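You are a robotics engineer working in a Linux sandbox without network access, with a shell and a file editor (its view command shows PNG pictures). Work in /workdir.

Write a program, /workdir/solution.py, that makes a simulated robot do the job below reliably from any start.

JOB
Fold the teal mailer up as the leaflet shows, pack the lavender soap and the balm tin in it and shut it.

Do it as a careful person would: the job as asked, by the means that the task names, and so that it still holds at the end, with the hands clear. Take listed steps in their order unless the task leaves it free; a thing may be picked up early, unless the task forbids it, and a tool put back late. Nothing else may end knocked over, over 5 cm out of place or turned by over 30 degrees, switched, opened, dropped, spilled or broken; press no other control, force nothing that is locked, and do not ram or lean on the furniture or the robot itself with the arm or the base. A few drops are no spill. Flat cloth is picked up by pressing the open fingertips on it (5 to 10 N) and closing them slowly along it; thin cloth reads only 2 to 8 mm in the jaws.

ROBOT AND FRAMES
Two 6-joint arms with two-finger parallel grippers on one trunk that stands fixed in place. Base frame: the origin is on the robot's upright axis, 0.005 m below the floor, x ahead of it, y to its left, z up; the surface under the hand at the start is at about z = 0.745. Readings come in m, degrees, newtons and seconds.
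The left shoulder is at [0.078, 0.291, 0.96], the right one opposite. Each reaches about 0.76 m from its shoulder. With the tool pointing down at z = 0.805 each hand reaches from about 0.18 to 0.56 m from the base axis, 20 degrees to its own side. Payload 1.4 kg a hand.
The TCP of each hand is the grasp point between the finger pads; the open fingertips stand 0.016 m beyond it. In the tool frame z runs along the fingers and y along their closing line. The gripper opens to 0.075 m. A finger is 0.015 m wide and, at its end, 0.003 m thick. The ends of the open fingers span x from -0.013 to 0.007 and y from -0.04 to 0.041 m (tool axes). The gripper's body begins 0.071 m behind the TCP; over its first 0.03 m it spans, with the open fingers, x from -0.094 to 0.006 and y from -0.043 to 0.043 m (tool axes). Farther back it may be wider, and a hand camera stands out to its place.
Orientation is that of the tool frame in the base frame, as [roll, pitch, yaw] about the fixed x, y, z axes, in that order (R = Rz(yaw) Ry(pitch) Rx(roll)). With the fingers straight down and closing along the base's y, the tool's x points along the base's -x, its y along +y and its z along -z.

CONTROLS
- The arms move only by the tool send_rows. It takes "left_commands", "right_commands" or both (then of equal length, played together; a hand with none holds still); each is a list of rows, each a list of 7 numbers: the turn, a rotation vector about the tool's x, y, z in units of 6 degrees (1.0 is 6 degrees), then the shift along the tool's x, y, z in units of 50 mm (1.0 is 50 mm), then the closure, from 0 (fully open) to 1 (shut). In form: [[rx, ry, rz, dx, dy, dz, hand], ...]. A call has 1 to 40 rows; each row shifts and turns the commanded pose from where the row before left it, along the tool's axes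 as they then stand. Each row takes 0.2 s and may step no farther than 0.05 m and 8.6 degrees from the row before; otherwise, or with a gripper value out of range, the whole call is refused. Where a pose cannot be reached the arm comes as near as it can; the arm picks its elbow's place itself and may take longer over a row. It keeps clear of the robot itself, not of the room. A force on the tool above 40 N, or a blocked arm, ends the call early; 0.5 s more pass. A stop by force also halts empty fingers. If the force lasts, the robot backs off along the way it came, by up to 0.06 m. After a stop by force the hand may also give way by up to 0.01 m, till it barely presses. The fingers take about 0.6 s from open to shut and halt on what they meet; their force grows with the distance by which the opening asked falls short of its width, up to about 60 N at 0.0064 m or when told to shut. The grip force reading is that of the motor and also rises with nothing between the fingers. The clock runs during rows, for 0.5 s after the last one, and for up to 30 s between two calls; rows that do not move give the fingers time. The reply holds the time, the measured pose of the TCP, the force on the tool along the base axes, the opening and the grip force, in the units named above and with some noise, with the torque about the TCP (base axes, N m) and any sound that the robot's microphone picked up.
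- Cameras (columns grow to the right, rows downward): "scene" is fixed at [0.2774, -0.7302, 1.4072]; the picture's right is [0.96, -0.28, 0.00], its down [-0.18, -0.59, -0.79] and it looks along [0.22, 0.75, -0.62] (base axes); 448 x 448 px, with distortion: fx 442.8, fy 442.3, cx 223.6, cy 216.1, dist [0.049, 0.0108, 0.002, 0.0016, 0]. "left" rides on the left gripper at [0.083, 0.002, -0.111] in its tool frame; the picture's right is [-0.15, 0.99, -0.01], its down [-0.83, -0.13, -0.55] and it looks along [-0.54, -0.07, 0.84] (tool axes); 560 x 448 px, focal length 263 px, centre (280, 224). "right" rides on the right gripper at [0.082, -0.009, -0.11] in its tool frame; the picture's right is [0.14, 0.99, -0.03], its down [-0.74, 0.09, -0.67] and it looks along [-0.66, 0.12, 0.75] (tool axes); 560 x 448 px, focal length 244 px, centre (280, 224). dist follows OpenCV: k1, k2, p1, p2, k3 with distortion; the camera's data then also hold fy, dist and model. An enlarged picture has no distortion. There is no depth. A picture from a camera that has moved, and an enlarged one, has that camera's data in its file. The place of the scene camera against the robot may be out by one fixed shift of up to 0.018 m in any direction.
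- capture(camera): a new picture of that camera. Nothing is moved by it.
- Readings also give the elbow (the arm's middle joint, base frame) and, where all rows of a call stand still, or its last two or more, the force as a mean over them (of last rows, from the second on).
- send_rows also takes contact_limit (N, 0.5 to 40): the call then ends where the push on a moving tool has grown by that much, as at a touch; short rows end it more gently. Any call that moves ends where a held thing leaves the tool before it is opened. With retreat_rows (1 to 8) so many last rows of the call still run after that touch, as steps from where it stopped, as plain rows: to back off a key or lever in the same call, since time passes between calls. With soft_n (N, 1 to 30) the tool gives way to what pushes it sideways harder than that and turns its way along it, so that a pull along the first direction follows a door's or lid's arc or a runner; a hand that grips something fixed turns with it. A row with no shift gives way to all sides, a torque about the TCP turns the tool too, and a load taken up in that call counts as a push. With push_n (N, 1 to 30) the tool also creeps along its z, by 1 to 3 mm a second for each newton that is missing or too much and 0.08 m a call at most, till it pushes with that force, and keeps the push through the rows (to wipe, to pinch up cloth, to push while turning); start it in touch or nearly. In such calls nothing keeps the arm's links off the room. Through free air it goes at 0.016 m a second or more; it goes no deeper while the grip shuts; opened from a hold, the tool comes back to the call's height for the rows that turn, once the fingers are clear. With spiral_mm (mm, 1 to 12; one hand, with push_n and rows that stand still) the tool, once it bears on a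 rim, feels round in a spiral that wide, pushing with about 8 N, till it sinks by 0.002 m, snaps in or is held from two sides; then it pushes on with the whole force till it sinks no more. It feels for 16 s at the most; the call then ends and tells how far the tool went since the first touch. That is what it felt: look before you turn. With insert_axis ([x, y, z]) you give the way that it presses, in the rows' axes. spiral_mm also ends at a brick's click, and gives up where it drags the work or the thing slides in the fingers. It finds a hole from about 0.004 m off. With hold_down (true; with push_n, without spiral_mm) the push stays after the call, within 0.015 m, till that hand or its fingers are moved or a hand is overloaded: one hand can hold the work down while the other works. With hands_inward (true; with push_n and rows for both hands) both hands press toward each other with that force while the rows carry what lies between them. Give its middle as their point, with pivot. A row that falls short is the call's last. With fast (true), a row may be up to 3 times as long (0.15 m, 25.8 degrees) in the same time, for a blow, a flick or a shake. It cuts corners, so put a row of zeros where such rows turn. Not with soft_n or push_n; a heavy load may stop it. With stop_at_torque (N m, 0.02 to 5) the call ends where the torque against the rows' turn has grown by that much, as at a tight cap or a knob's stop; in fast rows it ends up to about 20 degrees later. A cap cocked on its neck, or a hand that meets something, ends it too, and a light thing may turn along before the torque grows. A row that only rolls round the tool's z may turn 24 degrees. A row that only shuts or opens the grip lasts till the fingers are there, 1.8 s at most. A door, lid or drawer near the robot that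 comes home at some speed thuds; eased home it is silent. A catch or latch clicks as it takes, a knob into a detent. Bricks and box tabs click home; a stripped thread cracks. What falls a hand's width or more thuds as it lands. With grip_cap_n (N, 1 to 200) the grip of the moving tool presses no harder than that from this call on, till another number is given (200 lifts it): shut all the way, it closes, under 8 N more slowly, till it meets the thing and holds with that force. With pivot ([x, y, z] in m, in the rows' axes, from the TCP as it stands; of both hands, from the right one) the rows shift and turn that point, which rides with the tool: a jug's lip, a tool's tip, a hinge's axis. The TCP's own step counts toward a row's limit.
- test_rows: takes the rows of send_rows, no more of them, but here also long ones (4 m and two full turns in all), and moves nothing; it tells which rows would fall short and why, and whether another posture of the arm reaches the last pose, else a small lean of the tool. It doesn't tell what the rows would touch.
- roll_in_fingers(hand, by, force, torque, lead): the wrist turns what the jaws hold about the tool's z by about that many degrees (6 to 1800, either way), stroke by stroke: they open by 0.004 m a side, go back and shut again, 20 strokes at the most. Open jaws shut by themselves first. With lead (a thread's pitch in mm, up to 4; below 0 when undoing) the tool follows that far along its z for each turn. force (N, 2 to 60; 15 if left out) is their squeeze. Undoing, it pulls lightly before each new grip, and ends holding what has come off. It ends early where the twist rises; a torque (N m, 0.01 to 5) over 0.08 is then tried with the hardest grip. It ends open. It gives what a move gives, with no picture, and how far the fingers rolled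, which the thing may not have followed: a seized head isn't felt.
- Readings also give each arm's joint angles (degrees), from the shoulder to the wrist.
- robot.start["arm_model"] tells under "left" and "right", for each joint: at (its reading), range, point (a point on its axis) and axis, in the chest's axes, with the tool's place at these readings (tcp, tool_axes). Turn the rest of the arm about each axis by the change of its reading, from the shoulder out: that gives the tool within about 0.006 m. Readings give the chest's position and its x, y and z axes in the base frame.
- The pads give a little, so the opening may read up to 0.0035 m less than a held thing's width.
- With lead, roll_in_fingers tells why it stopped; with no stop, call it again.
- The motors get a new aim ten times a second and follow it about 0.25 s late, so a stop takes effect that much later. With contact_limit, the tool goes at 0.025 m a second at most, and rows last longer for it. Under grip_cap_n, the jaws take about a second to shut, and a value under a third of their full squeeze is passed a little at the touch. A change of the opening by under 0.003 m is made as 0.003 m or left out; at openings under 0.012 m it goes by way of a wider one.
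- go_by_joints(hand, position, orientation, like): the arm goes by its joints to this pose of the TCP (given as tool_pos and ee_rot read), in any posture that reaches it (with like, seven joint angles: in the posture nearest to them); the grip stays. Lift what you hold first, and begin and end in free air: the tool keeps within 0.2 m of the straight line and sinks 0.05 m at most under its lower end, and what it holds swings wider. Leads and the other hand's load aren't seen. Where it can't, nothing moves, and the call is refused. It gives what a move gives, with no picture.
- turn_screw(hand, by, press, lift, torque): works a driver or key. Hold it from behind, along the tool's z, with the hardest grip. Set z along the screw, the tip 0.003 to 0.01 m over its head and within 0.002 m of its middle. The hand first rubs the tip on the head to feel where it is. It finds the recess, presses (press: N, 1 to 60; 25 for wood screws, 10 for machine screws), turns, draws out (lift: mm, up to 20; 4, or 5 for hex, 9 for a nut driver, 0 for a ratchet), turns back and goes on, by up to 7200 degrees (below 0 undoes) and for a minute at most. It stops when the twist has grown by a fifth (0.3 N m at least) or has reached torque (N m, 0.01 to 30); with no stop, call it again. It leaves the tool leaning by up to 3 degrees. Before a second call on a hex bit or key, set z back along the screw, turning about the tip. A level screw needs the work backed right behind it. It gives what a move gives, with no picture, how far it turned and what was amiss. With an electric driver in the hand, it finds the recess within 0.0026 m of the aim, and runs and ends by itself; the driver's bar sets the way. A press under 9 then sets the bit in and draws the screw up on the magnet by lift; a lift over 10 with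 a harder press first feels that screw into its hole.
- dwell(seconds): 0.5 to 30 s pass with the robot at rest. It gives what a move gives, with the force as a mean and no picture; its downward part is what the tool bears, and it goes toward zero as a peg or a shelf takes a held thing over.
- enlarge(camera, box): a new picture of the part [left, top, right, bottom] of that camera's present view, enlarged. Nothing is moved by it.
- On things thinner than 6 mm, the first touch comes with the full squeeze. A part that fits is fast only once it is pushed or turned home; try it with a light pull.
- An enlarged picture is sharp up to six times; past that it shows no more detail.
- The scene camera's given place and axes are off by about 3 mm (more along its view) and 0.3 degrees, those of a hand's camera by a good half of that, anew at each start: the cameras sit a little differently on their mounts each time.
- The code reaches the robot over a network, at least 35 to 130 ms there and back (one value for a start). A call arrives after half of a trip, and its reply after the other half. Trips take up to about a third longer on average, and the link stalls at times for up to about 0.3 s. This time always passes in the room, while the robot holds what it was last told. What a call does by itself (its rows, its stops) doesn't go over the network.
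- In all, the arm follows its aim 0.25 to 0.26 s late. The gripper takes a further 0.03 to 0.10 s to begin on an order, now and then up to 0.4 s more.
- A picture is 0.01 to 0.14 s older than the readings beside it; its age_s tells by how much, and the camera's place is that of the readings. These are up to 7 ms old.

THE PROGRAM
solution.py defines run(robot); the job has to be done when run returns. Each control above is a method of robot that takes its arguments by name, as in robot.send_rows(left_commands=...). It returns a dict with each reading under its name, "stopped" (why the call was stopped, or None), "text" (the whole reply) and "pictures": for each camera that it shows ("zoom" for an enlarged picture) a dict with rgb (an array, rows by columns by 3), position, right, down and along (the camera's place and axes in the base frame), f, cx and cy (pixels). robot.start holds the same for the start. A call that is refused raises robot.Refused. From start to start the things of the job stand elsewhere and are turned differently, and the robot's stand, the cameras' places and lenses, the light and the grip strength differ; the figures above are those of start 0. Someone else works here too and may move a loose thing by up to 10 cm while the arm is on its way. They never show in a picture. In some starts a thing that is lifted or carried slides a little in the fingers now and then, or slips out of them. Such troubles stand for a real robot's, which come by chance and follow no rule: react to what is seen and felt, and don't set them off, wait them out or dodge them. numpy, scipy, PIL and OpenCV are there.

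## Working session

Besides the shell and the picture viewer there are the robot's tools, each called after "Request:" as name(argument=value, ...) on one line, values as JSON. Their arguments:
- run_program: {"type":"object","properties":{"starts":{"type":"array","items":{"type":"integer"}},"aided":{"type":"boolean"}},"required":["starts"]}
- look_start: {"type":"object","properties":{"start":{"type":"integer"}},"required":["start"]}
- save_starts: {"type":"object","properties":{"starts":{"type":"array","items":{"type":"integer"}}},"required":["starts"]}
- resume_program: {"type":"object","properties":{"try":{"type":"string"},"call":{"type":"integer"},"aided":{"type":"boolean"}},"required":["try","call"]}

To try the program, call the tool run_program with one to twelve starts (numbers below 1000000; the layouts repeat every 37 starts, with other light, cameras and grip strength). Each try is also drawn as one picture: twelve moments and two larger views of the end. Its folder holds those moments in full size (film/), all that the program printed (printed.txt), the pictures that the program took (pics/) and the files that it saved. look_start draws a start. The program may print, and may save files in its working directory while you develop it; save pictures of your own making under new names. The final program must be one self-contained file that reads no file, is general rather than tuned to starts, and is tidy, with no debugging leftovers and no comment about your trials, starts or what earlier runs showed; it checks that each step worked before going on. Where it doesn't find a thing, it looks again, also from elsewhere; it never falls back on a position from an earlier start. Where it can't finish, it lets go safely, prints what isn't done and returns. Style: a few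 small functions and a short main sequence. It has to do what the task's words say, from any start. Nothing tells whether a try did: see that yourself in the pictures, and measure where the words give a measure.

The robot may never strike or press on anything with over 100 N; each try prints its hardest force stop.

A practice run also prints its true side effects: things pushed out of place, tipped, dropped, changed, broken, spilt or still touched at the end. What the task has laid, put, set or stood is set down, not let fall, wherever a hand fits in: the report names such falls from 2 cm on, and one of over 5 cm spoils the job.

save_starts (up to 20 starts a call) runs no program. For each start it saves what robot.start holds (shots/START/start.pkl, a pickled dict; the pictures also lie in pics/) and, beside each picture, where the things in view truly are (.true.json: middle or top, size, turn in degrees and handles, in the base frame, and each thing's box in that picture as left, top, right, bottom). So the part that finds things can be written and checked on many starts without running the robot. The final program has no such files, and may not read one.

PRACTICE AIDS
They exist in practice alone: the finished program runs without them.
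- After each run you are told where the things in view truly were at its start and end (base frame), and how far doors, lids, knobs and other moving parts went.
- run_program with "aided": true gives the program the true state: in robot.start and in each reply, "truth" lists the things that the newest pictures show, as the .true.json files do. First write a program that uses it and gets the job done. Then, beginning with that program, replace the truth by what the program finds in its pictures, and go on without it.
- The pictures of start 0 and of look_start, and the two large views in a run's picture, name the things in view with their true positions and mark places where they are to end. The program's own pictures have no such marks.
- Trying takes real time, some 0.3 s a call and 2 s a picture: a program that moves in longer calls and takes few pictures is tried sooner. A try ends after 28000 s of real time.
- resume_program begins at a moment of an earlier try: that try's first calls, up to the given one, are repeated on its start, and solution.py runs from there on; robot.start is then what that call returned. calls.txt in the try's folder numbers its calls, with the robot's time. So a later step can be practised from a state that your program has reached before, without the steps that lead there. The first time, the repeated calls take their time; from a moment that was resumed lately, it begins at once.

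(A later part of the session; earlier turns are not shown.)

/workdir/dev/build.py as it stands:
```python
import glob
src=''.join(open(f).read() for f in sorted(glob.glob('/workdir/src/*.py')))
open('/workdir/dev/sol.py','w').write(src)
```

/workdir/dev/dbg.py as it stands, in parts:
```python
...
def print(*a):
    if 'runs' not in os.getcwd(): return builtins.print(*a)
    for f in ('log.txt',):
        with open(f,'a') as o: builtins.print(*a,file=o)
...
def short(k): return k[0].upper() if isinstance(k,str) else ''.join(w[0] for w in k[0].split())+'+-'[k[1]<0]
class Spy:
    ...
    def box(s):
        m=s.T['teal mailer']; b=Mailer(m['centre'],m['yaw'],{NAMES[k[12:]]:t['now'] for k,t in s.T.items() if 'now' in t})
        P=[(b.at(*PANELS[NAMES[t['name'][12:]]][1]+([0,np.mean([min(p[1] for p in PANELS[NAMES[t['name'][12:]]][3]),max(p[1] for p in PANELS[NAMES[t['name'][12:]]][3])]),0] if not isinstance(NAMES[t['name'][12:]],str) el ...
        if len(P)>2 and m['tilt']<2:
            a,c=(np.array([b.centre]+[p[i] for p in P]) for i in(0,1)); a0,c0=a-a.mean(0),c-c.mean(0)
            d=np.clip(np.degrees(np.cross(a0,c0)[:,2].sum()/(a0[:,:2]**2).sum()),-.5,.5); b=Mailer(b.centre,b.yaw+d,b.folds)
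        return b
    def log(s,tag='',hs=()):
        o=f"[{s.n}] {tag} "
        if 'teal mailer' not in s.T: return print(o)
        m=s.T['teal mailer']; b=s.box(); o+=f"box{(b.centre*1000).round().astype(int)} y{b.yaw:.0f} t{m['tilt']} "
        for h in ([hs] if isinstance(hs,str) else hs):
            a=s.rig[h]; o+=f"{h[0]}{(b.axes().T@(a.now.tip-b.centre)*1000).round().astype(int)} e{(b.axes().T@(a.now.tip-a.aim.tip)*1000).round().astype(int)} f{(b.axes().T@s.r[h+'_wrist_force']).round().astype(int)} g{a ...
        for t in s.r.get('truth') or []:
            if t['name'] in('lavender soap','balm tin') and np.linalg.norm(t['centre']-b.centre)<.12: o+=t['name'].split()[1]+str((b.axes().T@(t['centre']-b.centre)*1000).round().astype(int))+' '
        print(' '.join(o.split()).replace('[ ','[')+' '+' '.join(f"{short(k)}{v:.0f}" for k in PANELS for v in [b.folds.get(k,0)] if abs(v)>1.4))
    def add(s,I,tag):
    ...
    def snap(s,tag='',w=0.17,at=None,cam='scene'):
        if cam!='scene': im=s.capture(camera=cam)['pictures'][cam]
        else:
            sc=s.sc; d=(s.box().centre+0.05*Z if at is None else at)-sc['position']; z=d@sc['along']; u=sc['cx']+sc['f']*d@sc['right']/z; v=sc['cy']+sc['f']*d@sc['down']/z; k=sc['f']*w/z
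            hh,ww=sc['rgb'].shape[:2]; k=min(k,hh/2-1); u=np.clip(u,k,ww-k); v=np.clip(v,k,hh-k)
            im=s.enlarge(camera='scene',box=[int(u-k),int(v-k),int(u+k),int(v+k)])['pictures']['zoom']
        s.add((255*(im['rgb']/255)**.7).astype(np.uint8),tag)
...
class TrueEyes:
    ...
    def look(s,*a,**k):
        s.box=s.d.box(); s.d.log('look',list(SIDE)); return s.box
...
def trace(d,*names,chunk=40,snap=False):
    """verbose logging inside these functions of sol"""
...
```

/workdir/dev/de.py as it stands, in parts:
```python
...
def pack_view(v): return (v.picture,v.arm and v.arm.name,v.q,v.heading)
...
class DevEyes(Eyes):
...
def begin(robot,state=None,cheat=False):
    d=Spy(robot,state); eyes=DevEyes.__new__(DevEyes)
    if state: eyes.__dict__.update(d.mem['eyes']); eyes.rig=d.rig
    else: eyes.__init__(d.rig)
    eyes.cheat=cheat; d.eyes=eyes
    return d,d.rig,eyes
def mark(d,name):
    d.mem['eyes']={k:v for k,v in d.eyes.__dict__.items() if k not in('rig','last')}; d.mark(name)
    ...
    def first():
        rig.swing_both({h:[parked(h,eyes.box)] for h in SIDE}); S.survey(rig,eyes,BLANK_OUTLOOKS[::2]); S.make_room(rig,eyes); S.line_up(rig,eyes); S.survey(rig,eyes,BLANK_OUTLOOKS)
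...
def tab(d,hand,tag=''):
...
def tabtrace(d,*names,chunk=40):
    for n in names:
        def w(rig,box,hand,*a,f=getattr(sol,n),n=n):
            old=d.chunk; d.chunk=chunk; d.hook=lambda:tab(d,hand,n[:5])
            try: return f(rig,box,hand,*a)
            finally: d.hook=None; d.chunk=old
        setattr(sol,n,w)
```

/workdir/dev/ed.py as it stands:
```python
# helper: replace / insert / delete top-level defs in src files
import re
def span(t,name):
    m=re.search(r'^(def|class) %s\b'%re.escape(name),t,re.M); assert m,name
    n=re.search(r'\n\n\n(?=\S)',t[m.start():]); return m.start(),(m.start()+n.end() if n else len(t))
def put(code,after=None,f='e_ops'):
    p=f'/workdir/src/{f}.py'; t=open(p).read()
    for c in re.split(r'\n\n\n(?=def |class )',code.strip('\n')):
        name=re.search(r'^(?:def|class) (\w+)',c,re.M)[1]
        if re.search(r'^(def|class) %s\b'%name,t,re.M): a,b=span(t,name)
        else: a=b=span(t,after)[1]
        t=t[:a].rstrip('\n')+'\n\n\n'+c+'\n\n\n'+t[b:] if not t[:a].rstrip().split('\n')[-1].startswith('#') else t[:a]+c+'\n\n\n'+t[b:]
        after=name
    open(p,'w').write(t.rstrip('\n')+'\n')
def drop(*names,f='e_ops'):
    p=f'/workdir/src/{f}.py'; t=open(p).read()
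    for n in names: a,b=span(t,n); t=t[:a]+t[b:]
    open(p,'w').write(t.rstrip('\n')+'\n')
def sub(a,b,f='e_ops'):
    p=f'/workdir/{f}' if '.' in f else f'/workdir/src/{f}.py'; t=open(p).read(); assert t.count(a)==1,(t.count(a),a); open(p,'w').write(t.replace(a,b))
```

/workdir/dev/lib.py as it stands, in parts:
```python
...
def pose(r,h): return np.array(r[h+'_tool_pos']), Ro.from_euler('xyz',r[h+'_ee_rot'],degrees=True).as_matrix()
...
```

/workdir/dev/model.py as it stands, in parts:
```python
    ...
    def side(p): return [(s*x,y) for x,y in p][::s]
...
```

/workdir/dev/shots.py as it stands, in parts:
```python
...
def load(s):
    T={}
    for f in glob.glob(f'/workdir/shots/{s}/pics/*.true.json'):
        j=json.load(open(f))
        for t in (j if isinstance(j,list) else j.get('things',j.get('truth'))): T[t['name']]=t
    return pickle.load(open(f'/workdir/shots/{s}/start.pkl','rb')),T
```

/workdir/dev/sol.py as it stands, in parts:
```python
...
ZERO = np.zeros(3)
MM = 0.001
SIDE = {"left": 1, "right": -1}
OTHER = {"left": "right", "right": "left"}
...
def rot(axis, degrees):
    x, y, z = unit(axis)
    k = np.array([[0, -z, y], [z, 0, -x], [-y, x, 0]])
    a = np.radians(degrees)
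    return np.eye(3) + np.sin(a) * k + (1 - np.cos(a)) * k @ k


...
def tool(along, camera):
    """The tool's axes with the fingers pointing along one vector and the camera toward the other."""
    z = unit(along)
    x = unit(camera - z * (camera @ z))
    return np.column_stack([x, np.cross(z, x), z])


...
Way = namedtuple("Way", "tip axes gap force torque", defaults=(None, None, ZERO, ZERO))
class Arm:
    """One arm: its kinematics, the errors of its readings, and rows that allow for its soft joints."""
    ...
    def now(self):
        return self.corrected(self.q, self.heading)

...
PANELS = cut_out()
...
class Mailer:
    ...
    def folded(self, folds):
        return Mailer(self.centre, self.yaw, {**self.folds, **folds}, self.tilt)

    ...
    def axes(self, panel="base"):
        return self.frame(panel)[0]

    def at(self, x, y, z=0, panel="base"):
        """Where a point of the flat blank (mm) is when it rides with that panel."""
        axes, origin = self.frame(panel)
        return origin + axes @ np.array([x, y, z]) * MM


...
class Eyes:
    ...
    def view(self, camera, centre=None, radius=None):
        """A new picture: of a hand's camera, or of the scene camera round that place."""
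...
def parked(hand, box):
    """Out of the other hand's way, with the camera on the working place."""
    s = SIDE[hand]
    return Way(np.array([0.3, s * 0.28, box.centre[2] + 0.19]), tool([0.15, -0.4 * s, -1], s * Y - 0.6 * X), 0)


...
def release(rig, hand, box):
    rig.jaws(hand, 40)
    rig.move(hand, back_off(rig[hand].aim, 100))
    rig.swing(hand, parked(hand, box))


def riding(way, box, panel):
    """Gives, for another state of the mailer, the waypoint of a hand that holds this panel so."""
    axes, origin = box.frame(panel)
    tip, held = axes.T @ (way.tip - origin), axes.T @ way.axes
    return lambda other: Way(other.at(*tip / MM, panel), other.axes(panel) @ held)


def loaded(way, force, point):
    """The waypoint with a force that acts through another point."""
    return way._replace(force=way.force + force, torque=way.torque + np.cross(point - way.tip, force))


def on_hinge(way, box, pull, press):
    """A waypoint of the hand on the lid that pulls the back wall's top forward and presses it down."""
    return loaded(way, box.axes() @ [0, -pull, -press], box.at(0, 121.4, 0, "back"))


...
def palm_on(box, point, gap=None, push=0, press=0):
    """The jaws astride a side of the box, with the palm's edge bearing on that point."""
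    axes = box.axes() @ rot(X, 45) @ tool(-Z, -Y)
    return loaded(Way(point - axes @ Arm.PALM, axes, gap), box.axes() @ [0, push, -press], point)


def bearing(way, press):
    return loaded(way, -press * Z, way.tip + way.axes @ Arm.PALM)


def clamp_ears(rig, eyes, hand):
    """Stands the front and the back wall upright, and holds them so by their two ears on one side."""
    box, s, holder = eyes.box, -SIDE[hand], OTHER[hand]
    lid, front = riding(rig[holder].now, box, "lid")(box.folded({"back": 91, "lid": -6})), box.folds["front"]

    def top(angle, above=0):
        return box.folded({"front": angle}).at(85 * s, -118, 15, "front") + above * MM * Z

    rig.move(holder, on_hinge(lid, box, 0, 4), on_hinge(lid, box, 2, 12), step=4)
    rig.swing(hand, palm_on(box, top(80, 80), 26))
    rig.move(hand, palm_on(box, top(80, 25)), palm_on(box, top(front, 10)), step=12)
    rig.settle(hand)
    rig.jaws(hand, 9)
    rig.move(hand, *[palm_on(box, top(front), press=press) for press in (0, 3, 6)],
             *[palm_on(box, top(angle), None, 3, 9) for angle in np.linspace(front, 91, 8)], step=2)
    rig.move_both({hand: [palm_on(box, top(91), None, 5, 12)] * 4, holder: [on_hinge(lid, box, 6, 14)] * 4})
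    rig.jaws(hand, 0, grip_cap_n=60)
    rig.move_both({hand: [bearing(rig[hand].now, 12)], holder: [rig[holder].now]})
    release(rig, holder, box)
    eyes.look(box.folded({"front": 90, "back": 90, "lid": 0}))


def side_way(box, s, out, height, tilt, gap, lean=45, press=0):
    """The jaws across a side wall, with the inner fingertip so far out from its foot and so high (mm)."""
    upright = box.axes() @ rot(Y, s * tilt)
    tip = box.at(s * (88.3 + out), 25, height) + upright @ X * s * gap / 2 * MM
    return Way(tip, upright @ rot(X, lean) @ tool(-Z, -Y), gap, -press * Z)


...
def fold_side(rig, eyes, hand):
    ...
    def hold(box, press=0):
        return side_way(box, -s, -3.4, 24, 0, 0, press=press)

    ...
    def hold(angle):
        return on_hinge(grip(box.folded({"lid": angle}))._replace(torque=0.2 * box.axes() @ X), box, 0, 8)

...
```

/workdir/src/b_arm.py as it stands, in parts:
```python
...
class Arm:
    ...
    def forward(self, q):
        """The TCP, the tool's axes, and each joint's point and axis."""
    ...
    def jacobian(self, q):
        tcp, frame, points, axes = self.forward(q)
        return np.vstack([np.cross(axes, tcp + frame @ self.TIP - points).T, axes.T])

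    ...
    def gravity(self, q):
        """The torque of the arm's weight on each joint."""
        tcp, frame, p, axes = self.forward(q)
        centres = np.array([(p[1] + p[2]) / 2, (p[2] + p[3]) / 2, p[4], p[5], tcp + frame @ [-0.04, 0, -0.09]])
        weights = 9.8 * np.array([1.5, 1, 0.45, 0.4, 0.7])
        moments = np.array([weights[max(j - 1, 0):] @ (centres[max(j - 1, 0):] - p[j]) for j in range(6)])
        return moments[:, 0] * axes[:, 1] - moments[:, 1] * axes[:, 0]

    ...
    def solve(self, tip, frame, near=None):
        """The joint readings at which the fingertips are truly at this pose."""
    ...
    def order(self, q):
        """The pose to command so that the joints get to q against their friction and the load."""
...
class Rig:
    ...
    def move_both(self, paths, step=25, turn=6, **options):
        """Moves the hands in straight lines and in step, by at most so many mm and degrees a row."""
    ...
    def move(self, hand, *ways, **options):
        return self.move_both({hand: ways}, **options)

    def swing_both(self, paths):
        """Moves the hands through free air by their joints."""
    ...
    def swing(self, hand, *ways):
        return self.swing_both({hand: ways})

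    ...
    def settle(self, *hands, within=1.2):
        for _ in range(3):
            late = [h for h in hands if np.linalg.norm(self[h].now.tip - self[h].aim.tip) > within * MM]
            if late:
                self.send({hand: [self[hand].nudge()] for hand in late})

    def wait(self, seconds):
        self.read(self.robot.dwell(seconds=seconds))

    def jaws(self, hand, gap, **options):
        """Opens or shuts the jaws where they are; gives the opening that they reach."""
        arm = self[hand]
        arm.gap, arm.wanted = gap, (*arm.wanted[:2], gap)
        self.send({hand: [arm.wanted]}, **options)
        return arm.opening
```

```bash
cd /workdir && dev/lg 1
```

```text
=== 094_start4
[266] !up tab 76.9,3.0 o90.3 t55 F90 B91 g13.4/2N tip[85 20 20] f[3 -4 4]
[268] !0 tab 77.6,2.7 o90.4 t58 F90 B91 g12.8/1N tip[85 21 20] f[3 -4 8]
[270] !8 tab 77.9,2.1 o90.2 t64 F90 B91 g12.8/1N tip[86 20 18] f[1 -4 14]
[272] !14 tab 78.2,1.5 o89.9 t69 F90 B91 g12.8/1N tip[87 20 17] f[2 -3 18]
[274] !18 tab 78.2,1.5 o89.8 t70 F90 B91 g12.8/2N tip[86 19 17] f[1 -3 22]
[276] !22 tab 78.2,1.5 o89.8 t70 F90 B91 g12.8/1N tip[87 18 16] f[2 -2 26]
[278] !gap9.8 tab 80.4,1.4 o90.0 t69 F90 B91 g10.3/16N tip[88 18 15] f[6 -3 28]
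[279] ! tab 80.7,1.4 o90.0 t69 F90 B91 g10.1/15N tip[88 18 15] f[6 -4 28]
[280] ! tab 81.7,1.3 o89.9 t70 F90 B91 g9.9/2N tip[89 18 15] f[1 -3 26]
 # 282 {'stopped': 'stopped in row 1 (right hand): the held thing left the tool; the commanded pose is now the measured one'}
[287] !gap9.6 tab 81.9,1.3 o90.0 t70 F90 B91 g9.7/2N tip[89 19 16] f[1 -3 25]
[288] ! tab 81.8,1.3 o89.9 t70 F90 B91 g9.7/2N tip[89 19 16] f[1 -3 26]
[289] ! tab 81.8,1.3 o89.9 t70 F90 B91 g9.7/3N tip[89 19 16] f[1 -3 25]
 # 291 {'stopped': 'stopped in row 1 (right hand): the held thing left the tool; the commanded pose is now the measured one'}
 # 292 {'stopped': 'stopped (right hand): the held thing left the tool; the commanded pose is now the measured one', 'stopped (right hand)': 'the held thing left the tool; the commanded pose is now the measured one'}
[296] !gap9.4 tab 81.8,1.4 o90.0 t69 F90 B91 g9.5/1N tip[89 19 16] f[0 -4 25]
[297] ! tab 81.9,1.3 o90.0 t70 F90 B91 g9.5/2N tip[89 19 16] f[0 -3 24]
[298] ! tab 81.9,1.3 o90.0 t70 F90 B91 g9.7/2N tip[88 19 16] f[2 -2 24]
 # 300 {'stopped': 'stopped in row 1 (right hand): the held thing left the tool; the commanded pose is now the measured one'}
[305] !gap9.2 tab 82.0,1.4 o90.0 t69 F90 B91 g9.2/6N tip[89 20 16] f[1 -2 24]
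[306] ! tab 82.0,1.3 o90.0 t70 F90 B91 g9.2/7N tip[89 20 16] f[2 -2 25]
[307] ! tab 82.0,1.3 o90.0 t70 F90 B91 g9.2/7N tip[89 20 16] f[2 -1 24]
 # 309 {'stopped': 'stopped in row 1 (right hand): the held thing left the tool; the commanded pose is now the measured one'}
[314] !gap9 tab 82.2,1.4 o90.2 t69 F90 B91 g8.6/58N tip[89 20 16] f[1 -1 25]
[315] ! tab 82.0,1.4 o90.2 t69 F90 B91 g8.6/58N tip[89 20 16] f[1 -3 24]
[316] ! tab 82.0,1.4 o90.3 t69 F91 B91 g8.6/58N tip[89 20 16] f[2 -2 25]
 # 318 {'stopped': 'stopped in row 1 (right hand): the held thing left the tool; the commanded pose is now the measured one'}
[323] !gap8.8 tab 82.2,1.4 o90.3 t69 F90 B91 g8.6/58N tip[88 20 17] f[2 -1 22]
[324] ! tab 82.2,1.4 o90.3 t69 F90 B91 g8.6/58N tip[88 20 17] f[2 -2 22]
[325] ! tab 82.1,1.4 o90.3 t69 F90 B91 g8.6/58N tip[88 20 17] f[1 -2 23]
[327] !gap8.5 tab 80.3,1.4 o90.4 t69 F90 B91 g9.9/19N tip[88 21 17] f[3 -2 25]
[328] ! tab 80.6,1.4 o90.4 t69 F91 B91 g9.9/19N tip[88 21 17] f[3 -1 25]
[329] ! tab 82.1,1.1 o90.3 t71 F91 B91 g8.8/37N tip[89 20 16] f[1 -3 22]
[330] !loose tab 80.5,1.3 o89.9 t70 F91 B91 g12.5/0N tip[88 20 17] f[-1 -1 22]
[332] !22 tab 80.5,1.3 o89.9 t70 F91 B91 g12.5/0N tip[88 20 17] f[0 -1 21]
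[335] !10 tab 80.3,1.4 o89.9 t70 F91 B91 g12.8/0N tip[86 23 19] f[2 -1 14]
[338] !0 tab 80.2,1.4 o89.9 t70 F91 B91 g12.8/1N tip[87 25 20] f[2 -4 9]
[339] !up tab 78.1,1.8 o89.8 t67 F91 B91 g12.8/1N tip[86 23 24] f[0 0 -1]
[339] box[385 -1 741] y-90 l[-83 29 4] e[-1 2 1] f[-1 -1 18] g2.2 r[90 27 18] e[2 1 -1] f[0 0 -1] g12.8 F91 B91 L-11 t+67 i+110 <r 339>
```

```bash
cd /workdir && cat > solution.py <<'E'
import sys; sys.path.insert(0,'/workdir/dev')
from de import *
def run(robot):
    d,rig,eyes=begin(robot,None,True); b=d.box()
    rig.swing_both({h:[parked(h,eyes.box)] for h in SIDE}); V=[]
    for s in (1,-1):
        for x in (85,215): V.append(pack_view(eyes.view('scene',b.at(s*x,0),.075)))
    for x,y in ((-70,25),(-215,25)):
        p=b.at(x,y,12); rig.swing('right',Way(p+.08*Z+.015*X,tool(-Z,-X),75),Way(p+.015*X,tool(-Z,-X),75)); V.append(pack_view(eyes.view('right')))
    rig.swing('right',parked('right',b))
    pickle.dump((b,V),open('v.pk','wb'))
E
```

```text
(no output)
```

Request:
run_program(starts=[4], aided=true)

```text
start 4: the program ran to its end; ended at 11 s after 10 calls; force stops 0; side effects: none; picture: runs/095_start4/film.png
truly, at the start (base frame, m): teal mailer middle [0.373, -0.005, 0.741], turned 58.0 degrees; lavender soap middle [0.335, -0.278, 0.75], turned 53.0 degrees; teal mailer inside top [0.369, -0.003, 0.742], turned 58.0 degrees; balm tin middle [0.356, 0.276, 0.749], turned -57.0 degrees; teal mailer right back ear middle [0.357, 0.134, 0.741], turned to 0.0 degrees (shut 90.0, open 0.0); teal mailer left front ear middle [0.388, -0.145, 0.741], turned to -0.0 degrees (shut 90.0, open 0.0); teal mailer left wall top middle [0.289, -0.138, 0.741], turned to 0.0 degrees (shut 90.0, open 0.0); teal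 mailer left inner wall middle [0.27, -0.168, 0.741], turned to 0.0 degrees (shut 90.0, open 0.0); teal mailer left outer wall middle [0.308, -0.108, 0.741], turned to -0.0 degrees (shut 90.0, open 0.0); teal mailer right lid wing middle [0.277, 0.174, 0.741], turned to 0.0 degrees (shut 90.0, open 0.0); teal mailer right outer wall middle [0.437, 0.097, 0.741], turned to -0.0 degrees (shut 90.0, open 0.0); teal mailer right wall top middle [0.456, 0.127, 0.741], turned to 0.0 degrees (shut 90.0, open 0.0); teal mailer right inner wall middle [0.475, 0.157, 0.741], turned to 0.0 degrees (shut 90.0, open 0.0); teal mailer back wall middle [0.297, 0.042, 0.741], turned to -0.0 degrees (shut 90.0, open 0.0); teal mailer lid middle [0.223, 0.089, 0.741], turned to -0.0 degrees (shut 90.0, open 0.0); teal mailer front wall middle [0.448, -0.053, 0.741], turned to 0.0 degrees (shut 90.0, open 0.0)
truly, at the end (base frame, m): teal mailer middle [0.373, -0.005, 0.741], turned 58.0 degrees; lavender soap middle [0.335, -0.278, 0.75], turned 53.0 degrees; teal mailer inside top [0.369, -0.003, 0.742], turned 58.0 degrees; balm tin middle [0.356, 0.276, 0.749], turned -57.0 degrees; teal mailer right lid wing middle [0.277, 0.174, 0.741], turned to 0.0 degrees (shut 90.0, open 0.0); teal mailer left inner wall middle [0.27, -0.168, 0.741], turned to 0.0 degrees (shut 90.0, open 0.0); teal mailer left wall top middle [0.289, -0.138, 0.741], turned to 0.0 degrees (shut 90.0, open 0.0); teal mailer left front ear middle [0.388, -0.145, 0.741], turned to -0.0 degrees (shut 90.0, open 0.0); teal mailer right back ear middle [0.357, 0.134, 0.741], turned to 0.0 degrees (shut 90.0, open 0.0); teal mailer left outer wall middle [0.308, -0.108, 0.741], turned to -0.0 degrees (shut 90.0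, open 0.0); teal mailer lid middle [0.223, 0.089, 0.741], turned to -0.0 degrees (shut 90.0, open 0.0); teal mailer tuck flap middle [0.153, 0.133, 0.741], turned to -0.0 degrees (shut 90.0, open 0.0); teal mailer right inner wall middle [0.475, 0.157, 0.741], turned to 0.0 degrees (shut 90.0, open 0.0); teal mailer right wall top middle [0.456, 0.127, 0.741], turned to 0.0 degrees (shut 90.0, open 0.0); teal mailer right outer wall middle [0.437, 0.097, 0.741], turned to -0.0 degrees (shut 90.0, open 0.0); teal mailer left back ear middle [0.24, -0.052, 0.741], turned to 0.0 degrees (shut 90.0, open 0.0)
truly, parts that move: teal mailer right back ear turns from 90 (shut) to 0 (open) degrees: 0 at the start, 0 to 0 on the way, 0 at the end; teal mailer left front ear turns from 90 (shut) to 0 (open) degrees: -0 at the start, -0 to -0 on the way, -0 at the end; teal mailer left wall top turns from 90 (shut) to 0 (open) degrees: 0 at the start, 0 to 0 on the way, 0 at the end; teal mailer left inner wall turns from 90 (shut) to 0 (open) degrees: 0 at the start, 0 to 0 on the way, 0 at the end; teal mailer left outer wall turns from 90 (shut) to 0 (open) degrees: -0 at the start, -0 to -0 on the way, -0 at the end; teal mailer right lid wing turns from 90 (shut) to 0 (open) degrees: 0 at the start, 0 to 0 on the way, 0 at the end; teal mailer right outer wall turns from 90 (shut) to 0 (open) degrees: -0 at the start, -0 to -0 on the way, -0 at the end; teal mailer right wall top turns from 90 (shut) to 0 (open) degrees: 0 at the start, 0 to 0 on the way, 0 at the end
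```

```bash
cd /workdir && cat > tmp/t.py <<'E'
import sys,glob; sys.path.insert(0,'/workdir/dev')
from geo import *
b,V=pickle.load(open(sorted(glob.glob('runs/*/v.pk'))[-1],'rb'))
ims=[cv2.resize((255*(v[0]['rgb']/255)**.7).astype(np.uint8),(int(v[0]['rgb'].shape[1]*520/v[0]['rgb'].shape[0]),520))[:,:] for v in V]
print([v[0]['rgb'].shape for v in V])
ims=[i[:,(i.shape[1]-500)//2:][:,:500] for i in ims]
cv2.imwrite('tmp/a.png',np.vstack([np.hstack(ims[0::2]),np.hstack(ims[1::2])])[...,::-1])
E
python3 tmp/t.py
```

```text
[(448, 448, 3), (448, 448, 3), (448, 448, 3), (448, 448, 3), (448, 560, 3), (448, 560, 3)]
```

View /workdir/tmp/a.png

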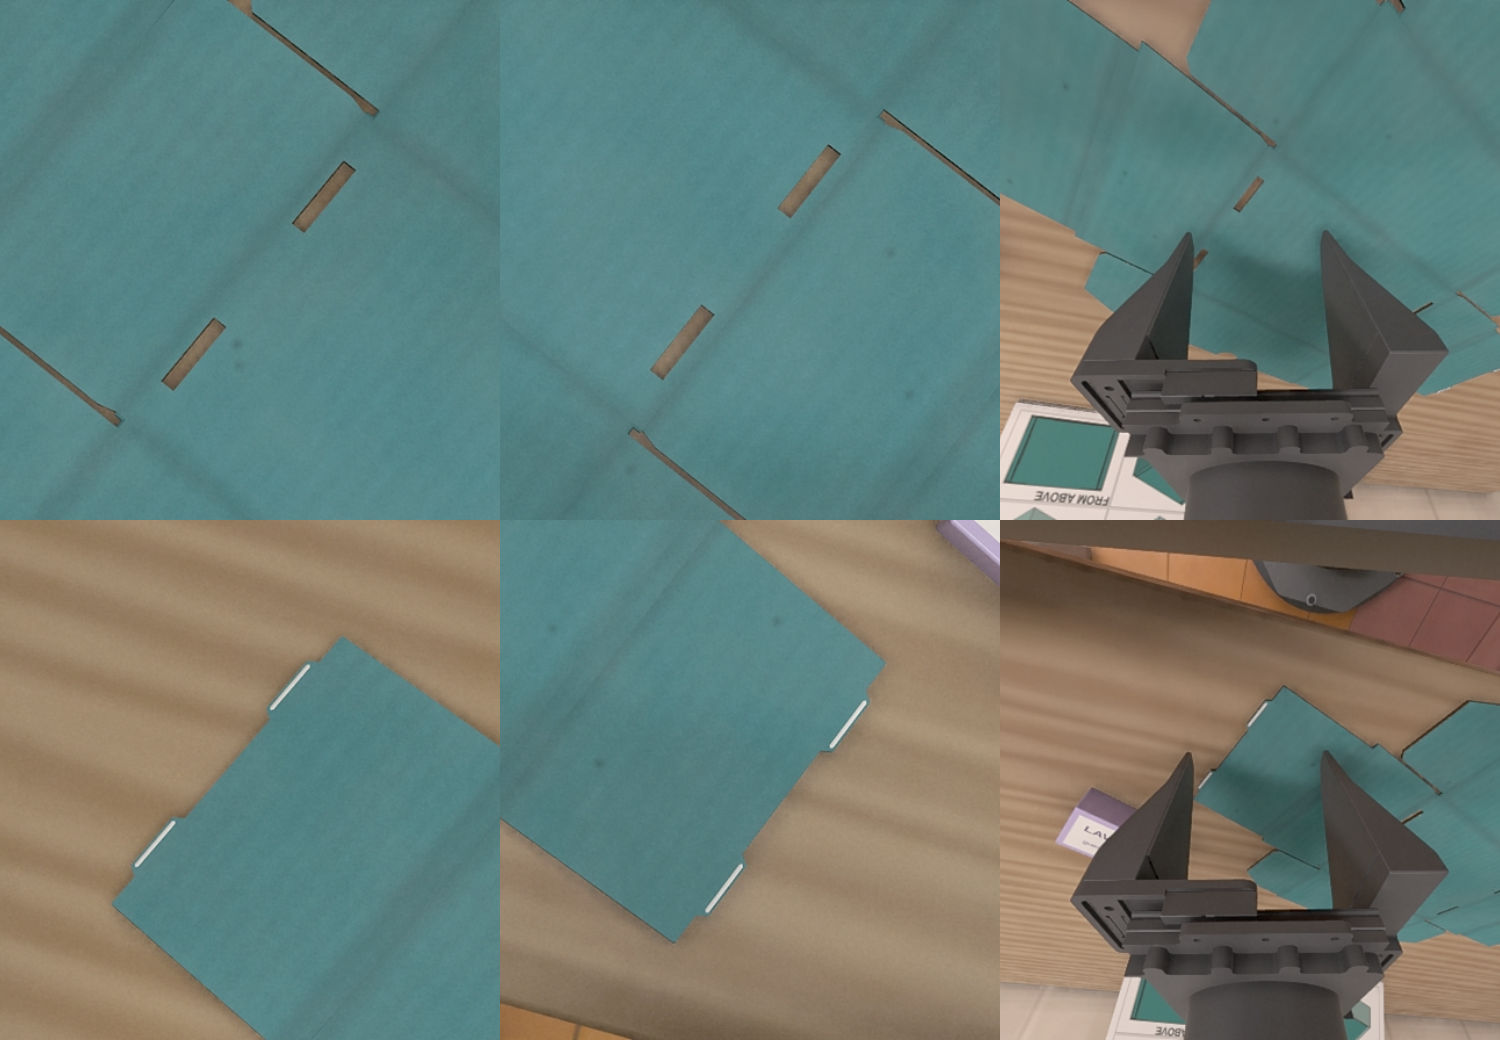

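```bash
cd /workdir && cat > tmp/t.py <<'E'
import sys,glob; sys.path.insert(0,'/workdir/dev')
from de import *
arms,sc,n,T,mem=pickle.load(open('runs/091_start4/p.pkl','rb')); a=arms['arms']['right']; box=mem['eyes']['box']
print(np.degrees(a.limits).T)
for f in (0,15,21,24,27,33):
    w=palm_on(box,box.at(84,-36,67),press=f); a.load=np.r_[w.force,w.torque]; q=a.solve(w.tip,w.axes,a.goal); tq=a.jacobian(q).T@a.load
    o=a.order(q); print(f,np.degrees(q),'tq',tq,'lead',np.degrees(tq/a.STIFFNESS),'grav',a.gravity(q),(o[0]-a.forward(q)[0])*1000)
E
python3 tmp/t.py; sed -n 300,312p runs/092_start4/calls.txt | cut -c1-300
```

```text
[[-146.3  -86.3   21.   -86.3    3.7 -116.3]
 [ 171.3  116.3  173.3   86.3  176.3  116.3]]
0 [ 40.3  29.7 132.4 -19.6 116.5  35.3] tq [0. 0. 0. 0. 0. 0.] lead [0. 0. 0. 0. 0. 0.] grav [ 0.   8.1  3.8  1.2 -0.2 -0. ] [-3.7 -2.7 -8. ]
15 [ 40.3  29.7 132.4 -19.6 116.5  35.3] tq [ 0.   5.1  3.2  1.2 -0.2 -0.1] lead [ 0.   3.7  2.3  6.8 -1.4 -0.3] grav [ 0.   8.1  3.8  1.2 -0.2 -0. ] [-47.1 -34.7 -45.6]
21 [ 40.3  29.7 132.4 -19.6 116.5  35.3] tq [ 0.   7.2  4.4  1.7 -0.3 -0.1] lead [ 0.   5.1  3.2  9.5 -1.9 -0.5] grav [ 0.   8.1  3.8  1.2 -0.2 -0. ] [-64.7 -48.2 -57.3]
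24 [ 40.3  29.7 132.4 -19.6 116.5  35.3] tq [ 0.   8.2  5.1  1.9 -0.4 -0.1] lead [ 0.   5.9  3.6 10.8 -2.2 -0.5] grav [ 0.   8.1  3.8  1.2 -0.2 -0. ] [-74.4 -55.6 -62.9]
27 [ 40.3  29.7 132.4 -19.6 116.5  35.3] tq [ 0.   9.2  5.7  2.1 -0.4 -0.1] lead [ 0.   6.6  4.1 12.2 -2.5 -0.6] grav [ 0.   8.1  3.8  1.2 -0.2 -0. ] [-84.9 -63.8 -69.1]
33 [ 40.3  29.7 132.4 -19.6 116.5  35.3] tq [ 0.  11.3  7.   2.6 -0.5 -0.1] lead [ 0.   8.1  5.  14.9 -3.  -0.8] grav [ 0.   8.1  3.8  1.2 -0.2 -0. ] [-106.2  -80.5  -79.8]
300 412.0 s send_rows
301 413.6 s dwell
302 414.3 s send_rows
303 415.9 s dwell
304 416.7 s send_rows
305 418.2 s dwell
306 419.0 s send_rows
307 420.5 s dwell
308 421.3 s send_rows
309 422.8 s dwell
310 424.2 s send_rows
311 425.0 s send_rows
312 425.8 s send_rows
```

```bash
cd /workdir
PYTHONPATH=dev python3 - <<'E'
from ed import *
put('''
def ease_off(rig, holds, distance):
    """Lessens each hand's push till the point that it acts on has come back by that distance (mm).

    A hold is a waypoint, the point, and the direction of the push.
    """
    def place(hand):
        return rig[hand].now.tip + rig[hand].now.axes @ levers[hand]

    levers = {hand: way.axes.T @ (point - way.tip) for hand, (way, point, _) in holds.items()}
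    starts = {hand: place(hand) for hand in holds}
    for less in np.arange(1, 12, 0.4):
        holds = {hand: hold for hand, hold in holds.items() if (starts[hand] - place(hand)) @ hold[2] < distance * MM}
        if holds:
            rig.move_both({hand: [loaded(way, -less * push, point)] for hand, (way, point, push) in holds.items()})
''','bearing')
sub('''    rig.move_both({hand: [palm_on(box, top(91), None, 5, 12)] * 4, holder: [on_hinge(lid, box, 6, 14)] * 4})
''','''    holds = {hand: (palm_on(box, top(91), None, 4, 12), top(91), box.axes() @ Y),
             holder: (on_hinge(lid, box, 6, 14), box.at(0, 121.4, 0, "back"), -box.axes() @ Y)}
    rig.move_both({name: [hold[0]] * 4 for name, hold in holds.items()})
    ease_off(rig, holds, 3)
''')
sub('box.at(s * (88.3 + out), 25, height)','box.at(s * (88.3 + out), 18, height)')
E
python3 dev/build.py; cat > solution.py <<'E'
import sys; sys.path.insert(0,'/workdir/dev')
from de import *
def exp(d,box,hand):
    rig=d.rig; d.eyes.box=box; mark(d,'p'); s=-SIDE[hand]
    top=box.at(83*s,-36,67)
    def press(*fs):
        for f in fs: rig.move(hand,palm_on(box,top,press=f),step=1.5); rig.wait(1.5); tab(d,hand,f'!{f}')
    rig.move(hand,rig[hand].now); rig.jaws(hand,13); rig.jaws(hand,9.7); rig.move(hand,palm_on(box,top+5*MM*Z),step=2); tab(d,hand,'!up')
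    press(0,8,14,18,4,0); rig.move(hand,palm_on(box,top+8*MM*Z)); rig.jaws(hand,20); tab(d,hand,'!up')
def run(robot):
    d,rig,eyes=begin(robot,'086_start4/d',True)
    sol.press_ridge=lambda rig,box,hand:exp(d,box,hand)
    trace(d,'ease_off'); trace(d,'roll_over',chunk=8,snap=True); tabtrace(d,'pinch_side')
    sol.clamp_ears(rig,eyes,'left'); mark(d,'q')
    sol.fold_side(rig,eyes,'right'); mark(d,'r'); d.snap('r')
E
```

```text
(no output)
```

Request:
resume_program(try="086_start4", call=218, aided=true)

```text
start 4: the program ran to its end; ended at 409 s after 92 calls; force stops 0; side effects: gift left front ear is still touched; gift right front ear is still touched; gift right side is still touched; picture: runs/096_start4/film.png
truly, at the start (base frame, m): teal mailer middle [0.373, -0.005, 0.741], turned 58.0 degrees; lavender soap middle [0.335, -0.278, 0.75], turned 53.0 degrees; teal mailer inside top [0.369, -0.003, 0.742], turned 58.0 degrees; balm tin middle [0.356, 0.276, 0.749], turned -57.0 degrees; teal mailer right back ear middle [0.357, 0.134, 0.741], turned to 0.0 degrees (shut 90.0, open 0.0); teal mailer left front ear middle [0.388, -0.145, 0.741], turned to -0.0 degrees (shut 90.0, open 0.0); teal mailer left wall top middle [0.289, -0.138, 0.741], turned to 0.0 degrees (shut 90.0, open 0.0); teal mailer left inner wall middle [0.27, -0.168, 0.741], turned to 0.0 degrees (shut 90.0, open 0.0); teal mailer left outer wall middle [0.308, -0.108, 0.741], turned to -0.0 degrees (shut 90.0, open 0.0); teal mailer right lid wing middle [0.277, 0.174, 0.741], turned to 0.0 degrees (shut 90.0, open 0.0); teal mailer right outer wall middle [0.437, 0.097, 0.741], turned to -0.0 degrees (shut 90.0, open 0.0); teal mailer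 right wall top middle [0.456, 0.127, 0.741], turned to 0.0 degrees (shut 90.0, open 0.0); teal mailer right inner wall middle [0.475, 0.157, 0.741], turned to 0.0 degrees (shut 90.0, open 0.0); teal mailer back wall middle [0.297, 0.042, 0.741], turned to -0.0 degrees (shut 90.0, open 0.0); teal mailer lid middle [0.223, 0.089, 0.741], turned to -0.0 degrees (shut 90.0, open 0.0); teal mailer front wall middle [0.448, -0.053, 0.741], turned to 0.0 degrees (shut 90.0, open 0.0)
truly, at the end (base frame, m): teal mailer middle [0.405, 0.018, 0.741], turned -77.0 degrees; lavender soap middle [0.462, -0.372, 0.75], turned 0.0 degrees; teal mailer inside top [0.408, 0.019, 0.742], turned -77.0 degrees; balm tin middle [0.464, 0.38, 0.749], turned -58.0 degrees; teal mailer left front ear middle [0.346, 0.084, 0.777], turned to 107.5 degrees (shut 90.0, open 0.0); teal mailer right outer wall middle [0.423, -0.061, 0.773], turned to 102.6 degrees (shut 90.0, open 0.0); teal mailer left outer wall middle [0.377, 0.136, 0.741], turned to 0.2 degrees (shut 90.0, open 0.0); teal mailer right front ear middle [0.363, -0.054, 0.773], turned to 161.4 degrees (shut 90.0, open 0.0); teal mailer right wall top middle [0.421, -0.052, 0.807], turned to 26.1 degrees (shut 90.0, open 0.0); teal mailer left back ear middle [0.438, 0.114, 0.781], turned to 89.4 degrees (shut 90.0, open 0.0); teal mailer front wall middle [0.341, 0.003, 0.772], turned to 73.9 degrees (shut 90.0, open 0.0); teal mailer left wall top middle [0.368, 0.171, 0.741], turned to 0.0 degrees (shut 90.0, open 0.0); teal mailer right inner wall middle [0.414, -0.02, 0.818], turned to 35.5 degrees (shut 90.0, open 0.0); teal mailer right back ear middle [0.477, -0.041, 0.779], turned to 114.4 degrees (shut 90.0, open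 0.0); teal mailer back wall middle [0.478, 0.036, 0.767], turned to 53.5 degrees (shut 90.0, open 0.0); teal mailer left inner wall middle [0.36, 0.205, 0.741], turned to -0.0 degrees (shut 90.0, open 0.0)
truly, parts that move: teal mailer right back ear turns from 90 (shut) to 0 (open) degrees: 0 at the start, 0 to 116.5 on the way, 114.4 at the end; teal mailer left front ear turns from 90 (shut) to 0 (open) degrees: -0 at the start, -0 to 107.5 on the way, 107.5 at the end; teal mailer left wall top turns from 90 (shut) to 0 (open) degrees: 0 at the start, 0 to 0 on the way, 0 at the end; teal mailer left inner wall turns from 90 (shut) to 0 (open) degrees: 0 at the start, 0 to 0 on the way, -0 at the end; teal mailer left outer wall turns from 90 (shut) to 0 (open) degrees: -0 at the start, -0 to 5.6 on the way, 0.2 at the end; teal mailer right lid wing turns from 90 (shut) to 0 (open) degrees: 0 at the start, 0 to 0.4 on the way, 0.4 at the end; teal mailer right outer wall turns from 90 (shut) to 0 (open) degrees: -0 at the start, -0 to 102.6 on the way, 102.6 at the end; teal mailer right wall top turns from 90 (shut) to 0 (open) degrees: 0 at the start, 0 to 52.4 on the way, 26.1 at the end
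```

```bash
cd /workdir && dev/lg 1
```

```text
=== 096_start4
> ease_off
[231] . box[384 -2 741] y-90 l[-78 1 1] e[4 -22 -4] f[-1 -12 26] g8.8 r[60 62 140] e[1 -6 -4] f[-2 5 14] g2.2 F75 B91 L-5 fe-94
[232] . box[384 -2 741] y-90 l[-78 1 1] e[4 -22 -4] f[0 -12 25] g8.8 r[60 62 140] e[1 -6 -4] f[-1 5 15] g2.2 F75 B91 L-5 fe-94
[233] . box[384 -2 741] y-90 l[-78 1 1] e[4 -22 -4] f[-1 -12 26] g8.8 r[60 62 141] e[1 -6 -4] f[-1 5 14] g2.2 F75 B91 L-5 fe-94
[234] . box[384 -2 741] y-90 l[-78 1 1] e[4 -23 -4] f[-2 -13 26] g8.8 r[60 62 141] e[1 -6 -4] f[0 3 13] g2.2 F75 B91 L-5 fe-94
[235] . box[384 -2 741] y-90 l[-78 1 1] e[4 -23 -4] f[-2 -12 27] g8.8 r[60 63 141] e[1 -6 -4] f[-1 3 14] g2.2 F75 B91 L-5 fe-94
[236] . box[384 -2 741] y-90 l[-78 1 1] e[4 -23 -4] f[-2 -13 26] g8.8 r[61 63 141] e[2 -5 -4] f[-1 4 14] g2.2 F75 B91 L-5 fe-94
[237] . box[384 -2 741] y-90 l[-78 1 1] e[4 -23 -4] f[0 -12 26] g8.8 r[60 64 141] e[2 -5 -4] f[-2 3 14] g2.2 F75 B91 L-5 fe-95
[238] . box[384 -2 741] y-90 l[-78 1 1] e[4 -23 -4] f[0 -10 25] g8.8 r[61 64 141] e[3 -4 -4] f[-1 4 14] g2.2 F75 B91 L-5 fe-95
[239] . box[384 -2 741] y-90 l[-78 1 1] e[4 -23 -4] f[-1 -10 25] g8.8 F75 B91 L-5 fe-95
[240] . box[384 -3 741] y-91 l[-79 1 1] e[4 -23 -5] f[-1 -9 25] g8.8 F75 B91 L-5 fe-94
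[241] . box[384 -3 741] y-91 l[-79 1 1] e[4 -23 -5] f[-1 -10 26] g8.8 F75 B91 L-5 fe-95
[242] . box[384 -3 741] y-90 l[-79 1 1] e[4 -23 -5] f[-1 -9 24] g8.8 F75 B91 L-5 fe-95
[243] . box[384 -3 741] y-90 l[-79 0 1] e[4 -23 -5] f[-1 -10 25] g8.8 F75 B91 L-5 fe-95
[244] . box[384 -3 741] y-90 l[-79 0 1] e[4 -23 -5] f[-2 -8 25] g8.8 F75 B91 L-5 fe-95
[245] . box[384 -3 741] y-90 l[-79 0 1] e[4 -24 -5] f[-1 -8 25] g8.8 F75 B91 L-5 fe-95
[246] . box[384 -3 741] y-90 l[-79 0 1] e[4 -24 -5] f[-2 -8 25] g8.8 F75 B91 L-5 fe-95
[247] . box[384 -3 741] y-90 l[-79 0 1] e[4 -24 -5] f[0 -7 25] g8.8 F75 B91 L-5 fe-95
[248] . box[384 -3 741] y-90 l[-79 0 1] e[4 -24 -5] f[-1 -7 26] g8.8 F75 B91 L-5 fe-95
[249] . box[384 -3 741] y-90 l[-79 0 0] e[4 -24 -5] f[-2 -7 26] g8.8 F75 B91 L-5 fe-95
[250] . box[384 -3 741] y-90 l[-79 0 0] e[4 -24 -5] f[-1 -7 26] g8.8 F75 B91 L-5 fe-95
[251] . box[384 -3 741] y-90 l[-79 0 0] e[4 -24 -5] f[-1 -5 25] g8.8 F75 B91 L-5 fe-95
[252] . box[384 -3 741] y-90 l[-79 0 0] e[4 -24 -5] f[-1 -6 26] g8.8 F75 B91 L-5 fe-95
[253] . box[384 -3 741] y-90 l[-78 -1 0] e[4 -24 -5] f[0 -6 27] g8.8 F75 B91 L-5 fe-95
[254] . box[384 -3 741] y-90 l[-78 -1 0] e[4 -24 -5] f[0 -6 25] g8.8 F75 B91 L-5 fe-95
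[255] . box[384 -3 741] y-90 l[-78 -1 0] e[4 -25 -5] f[-1 -5 26] g8.8 F75 B91 L-5 fe-95
[256] . box[384 -3 741] y-90 l[-78 -1 0] e[4 -25 -5] f[-1 -5 26] g8.8 F75 B91 L-5 fe-95
[257] . box[384 -3 741] y-90 l[-78 -1 0] e[4 -25 -5] f[0 -4 26] g8.8 F75 B91 L-5 fe-95
[258] . box[384 -3 741] y-91 l[-78 -1 0] e[5 -25 -5] f[-1 -4 26] g8.8 F75 B91 L-5 fe-95
[267] clamp_ears box[384 -3 741] y-91 F76 B62 fe-94 | d[-0.6 -0.1 0. ] dy0.0 F101/76 fe-91/94 <q 267>
> roll_over
[277] . box[384 -2 741] y-90 r[181 20 63] e[83 -2 -24] f[1 1 -3] g0.9 F76 B62 o+32 t+11 i+10 fe-94
[278] . box[385 -2 741] y-90 r[114 21 106] e[16 1 18] f[0 0 0] g0.9 F76 B62 o+77 t+6 i+6 fe-95
[279] . box[390 2 742] y-86 t1 r[80 15 102] e[-23 7 16] f[0 0 2] g15.0 F76 B62 fe+112 be+100 o+95 t+12 i+10 fe-98
[280] . box[393 4 742] y-84 t1 r[96 10 97] e[-9 8 10] f[0 1 1] g55.4 F76 B62 fe+117 be+102 o+96 t+11 i+10 fe-100
[281] . box[394 5 742] y-84 t1 r[104 6 92] e[-1 6 6] f[1 0 3] g74.8 F76 B62 fe+118 be+102 o+96 t+11 i+10 fe-101
[282] . box[394 6 742] y-84 t1 r[100 6 64] e[18 4 44] f[4 -1 3] g74.8 F75 B60 fe+150 be+116 o+101 t+30 i+12 fe-101
[283] . box[393 6 741] y-84 r[78 14 52] e[-5 10 31] f[2 0 7] g61.8 F75 B59 fe+151 be+116 o+102 t+52 i+29 fe-101
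[284] . box[398 9 741] y-81 r[67 19 51] e[-18 24 30] f[2 -6 14] g45.3 F74 B59 fe+155 be+116 o+103 t+36 i+57 fe-102
[286] pinch tab 6.5,84.8 o102.0 t28 F74 B58 g0.0/45N tip[95 1 39] f[2 2 6]
[287] pinch tab 12.4,91.8 o98.7 t26 F74 B58 g0.0/45N tip[113 -26 16] f[2 2 7] <p 287>
[291] !up tab 7.5,87.6 o101.9 t26 F74 B55 g8.8/0N tip[115 -26 17] f[6 -3 3]
[293] !0 tab 6.9,87.1 o102.3 t26 F74 B55 g8.8/0N tip[115 -25 17] f[5 -4 7]
[295] !8 tab 6.9,87.1 o102.3 t26 F74 B54 g8.8/0N tip[115 -26 16] f[5 -3 12]
[297] !14 tab 6.9,87.1 o102.3 t26 F74 B54 g8.8/0N tip[116 -27 15] f[6 -3 18]
[299] !18 tab 6.7,86.9 o102.4 t26 F74 B54 g8.8/0N tip[116 -27 15] f[6 -3 22]
[302] !4 tab 6.7,86.9 o102.4 t26 F74 B54 g8.8/0N tip[115 -25 16] f[6 -4 11]
[304] !0 tab 6.7,86.9 o102.4 t26 F74 B54 g8.8/0N tip[115 -25 17] f[6 -4 8]
[306] !up tab 6.4,86.6 o102.6 t26 F74 B54 g19.8/0N tip[118 -29 21] f[5 1 0]
[309] fold_side box[405 18 741] y-77 F74 B54 fe+161 be+114 o+103 t+26 i+36 fe-108 | d[-2.3 -3.9 0. ] dy-1.8 F99/74 B56/54 fe+87/161 be+88/114 o+96/103 t+94/26 i+92/36 w+3/0 fe-94/108 o--7/0 <r 309>
```

```bash
cd /workdir && PYTHONPATH=dev python3 - <<'E'
from ed import *
sub('''        print(' '.join(o.split()).replace('[ ','[')+' '+' '.join(f"{short(k)}{v:.0f}" for k in PANELS for v in [b.folds.get(k,0)] if abs(v)>1.4))''',
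'''        o=' '.join(o.split()).replace('[ ','[')+' '+' '.join(f"{short(k)}{v:.0f}" for k in PANELS for v in [b.folds.get(k,0)] if abs(v)>1.4)
        key=np.array(re.findall(r'-?\\d+',o)[1:],float); old=s.__dict__.get('key',[])
        if tag=='.' and len(old)==len(key) and abs(key-old).max()<3: return
        s.key=key; print(o)''','dev/dbg.py')
put('''
def palm_on(box, point, lean, gap=None, force=ZERO):
    """The jaws astride a side of the box, with the palm's edge bearing on that point."""
    axes = box.axes() @ rot(X, lean) @ tool(-Z, -Y)
    return loaded(Way(point - axes @ Arm.PALM, axes, gap), force, point)


def clamp_ears(rig, eyes, hand):
    """Stands the front and the back wall upright, and holds them so by their two ears on one side."""
    box, s, holder = eyes.box, -SIDE[hand], OTHER[hand]
    lid, front = riding(rig[holder].now, box, "lid")(box.folded({"back": 91, "lid": -6})), box.folds["front"]

    def on_ear(angle, above=0, press=0, gap=None):
        bent = box.folded({"front": angle})
        return palm_on(box, bent.at(85 * s, -118, 15, "front") + above * MM * Z, 50, gap,
                       press * bent.axes("front") @ [0, 1, 0.3])

    rig.move(holder, on_hinge(lid, box, 0, 4), on_hinge(lid, box, 2, 12), step=4)
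    rig.swing(hand, on_ear(80, 80, gap=26))
    rig.move(hand, on_ear(80, 25), on_ear(front, 10), step=12)
    rig.settle(hand)
    rig.jaws(hand, 9)
    rig.move(hand, *[on_ear(front, 0, press) for press in (0, 3, 6)],
             *[on_ear(angle, 0, 9) for angle in np.linspace(front, 91, 8)], step=2)
    way = on_ear(91, 0, 12)
    holds = {hand: (way, way.tip + way.axes @ Arm.PALM, box.axes() @ Y),
             holder: (on_hinge(lid, box, 6, 14), box.at(0, 121.4, 0, "back"), -box.axes() @ Y)}
    rig.move_both({name: [hold[0]] * 4 for name, hold in holds.items()})
    ease_off(rig, holds, 3)
    rig.jaws(hand, 0, grip_cap_n=60)
    rig.move_both({hand: [bearing(rig[hand].now, 12)], holder: [rig[holder].now]})
    release(rig, holder, box)
    eyes.look(box.folded({"front": 88, "back": 88, "lid": 0}))
''')
E
python3 dev/build.py; sed -i "s/palm_on(box,top,press=f)/palm_on(box,top,45,None,-f*Z)/; s/\(palm_on(box,top+.\*MM\*Z\))/\1,45)/g; s/trace(d,'ease_off')/trace(d,'clamp_ears',chunk=6)/; s/    sol.fold_side/    if d.box().folds['front']>82: sol.fold_side/" solution.py
```

```text
(no output)
```

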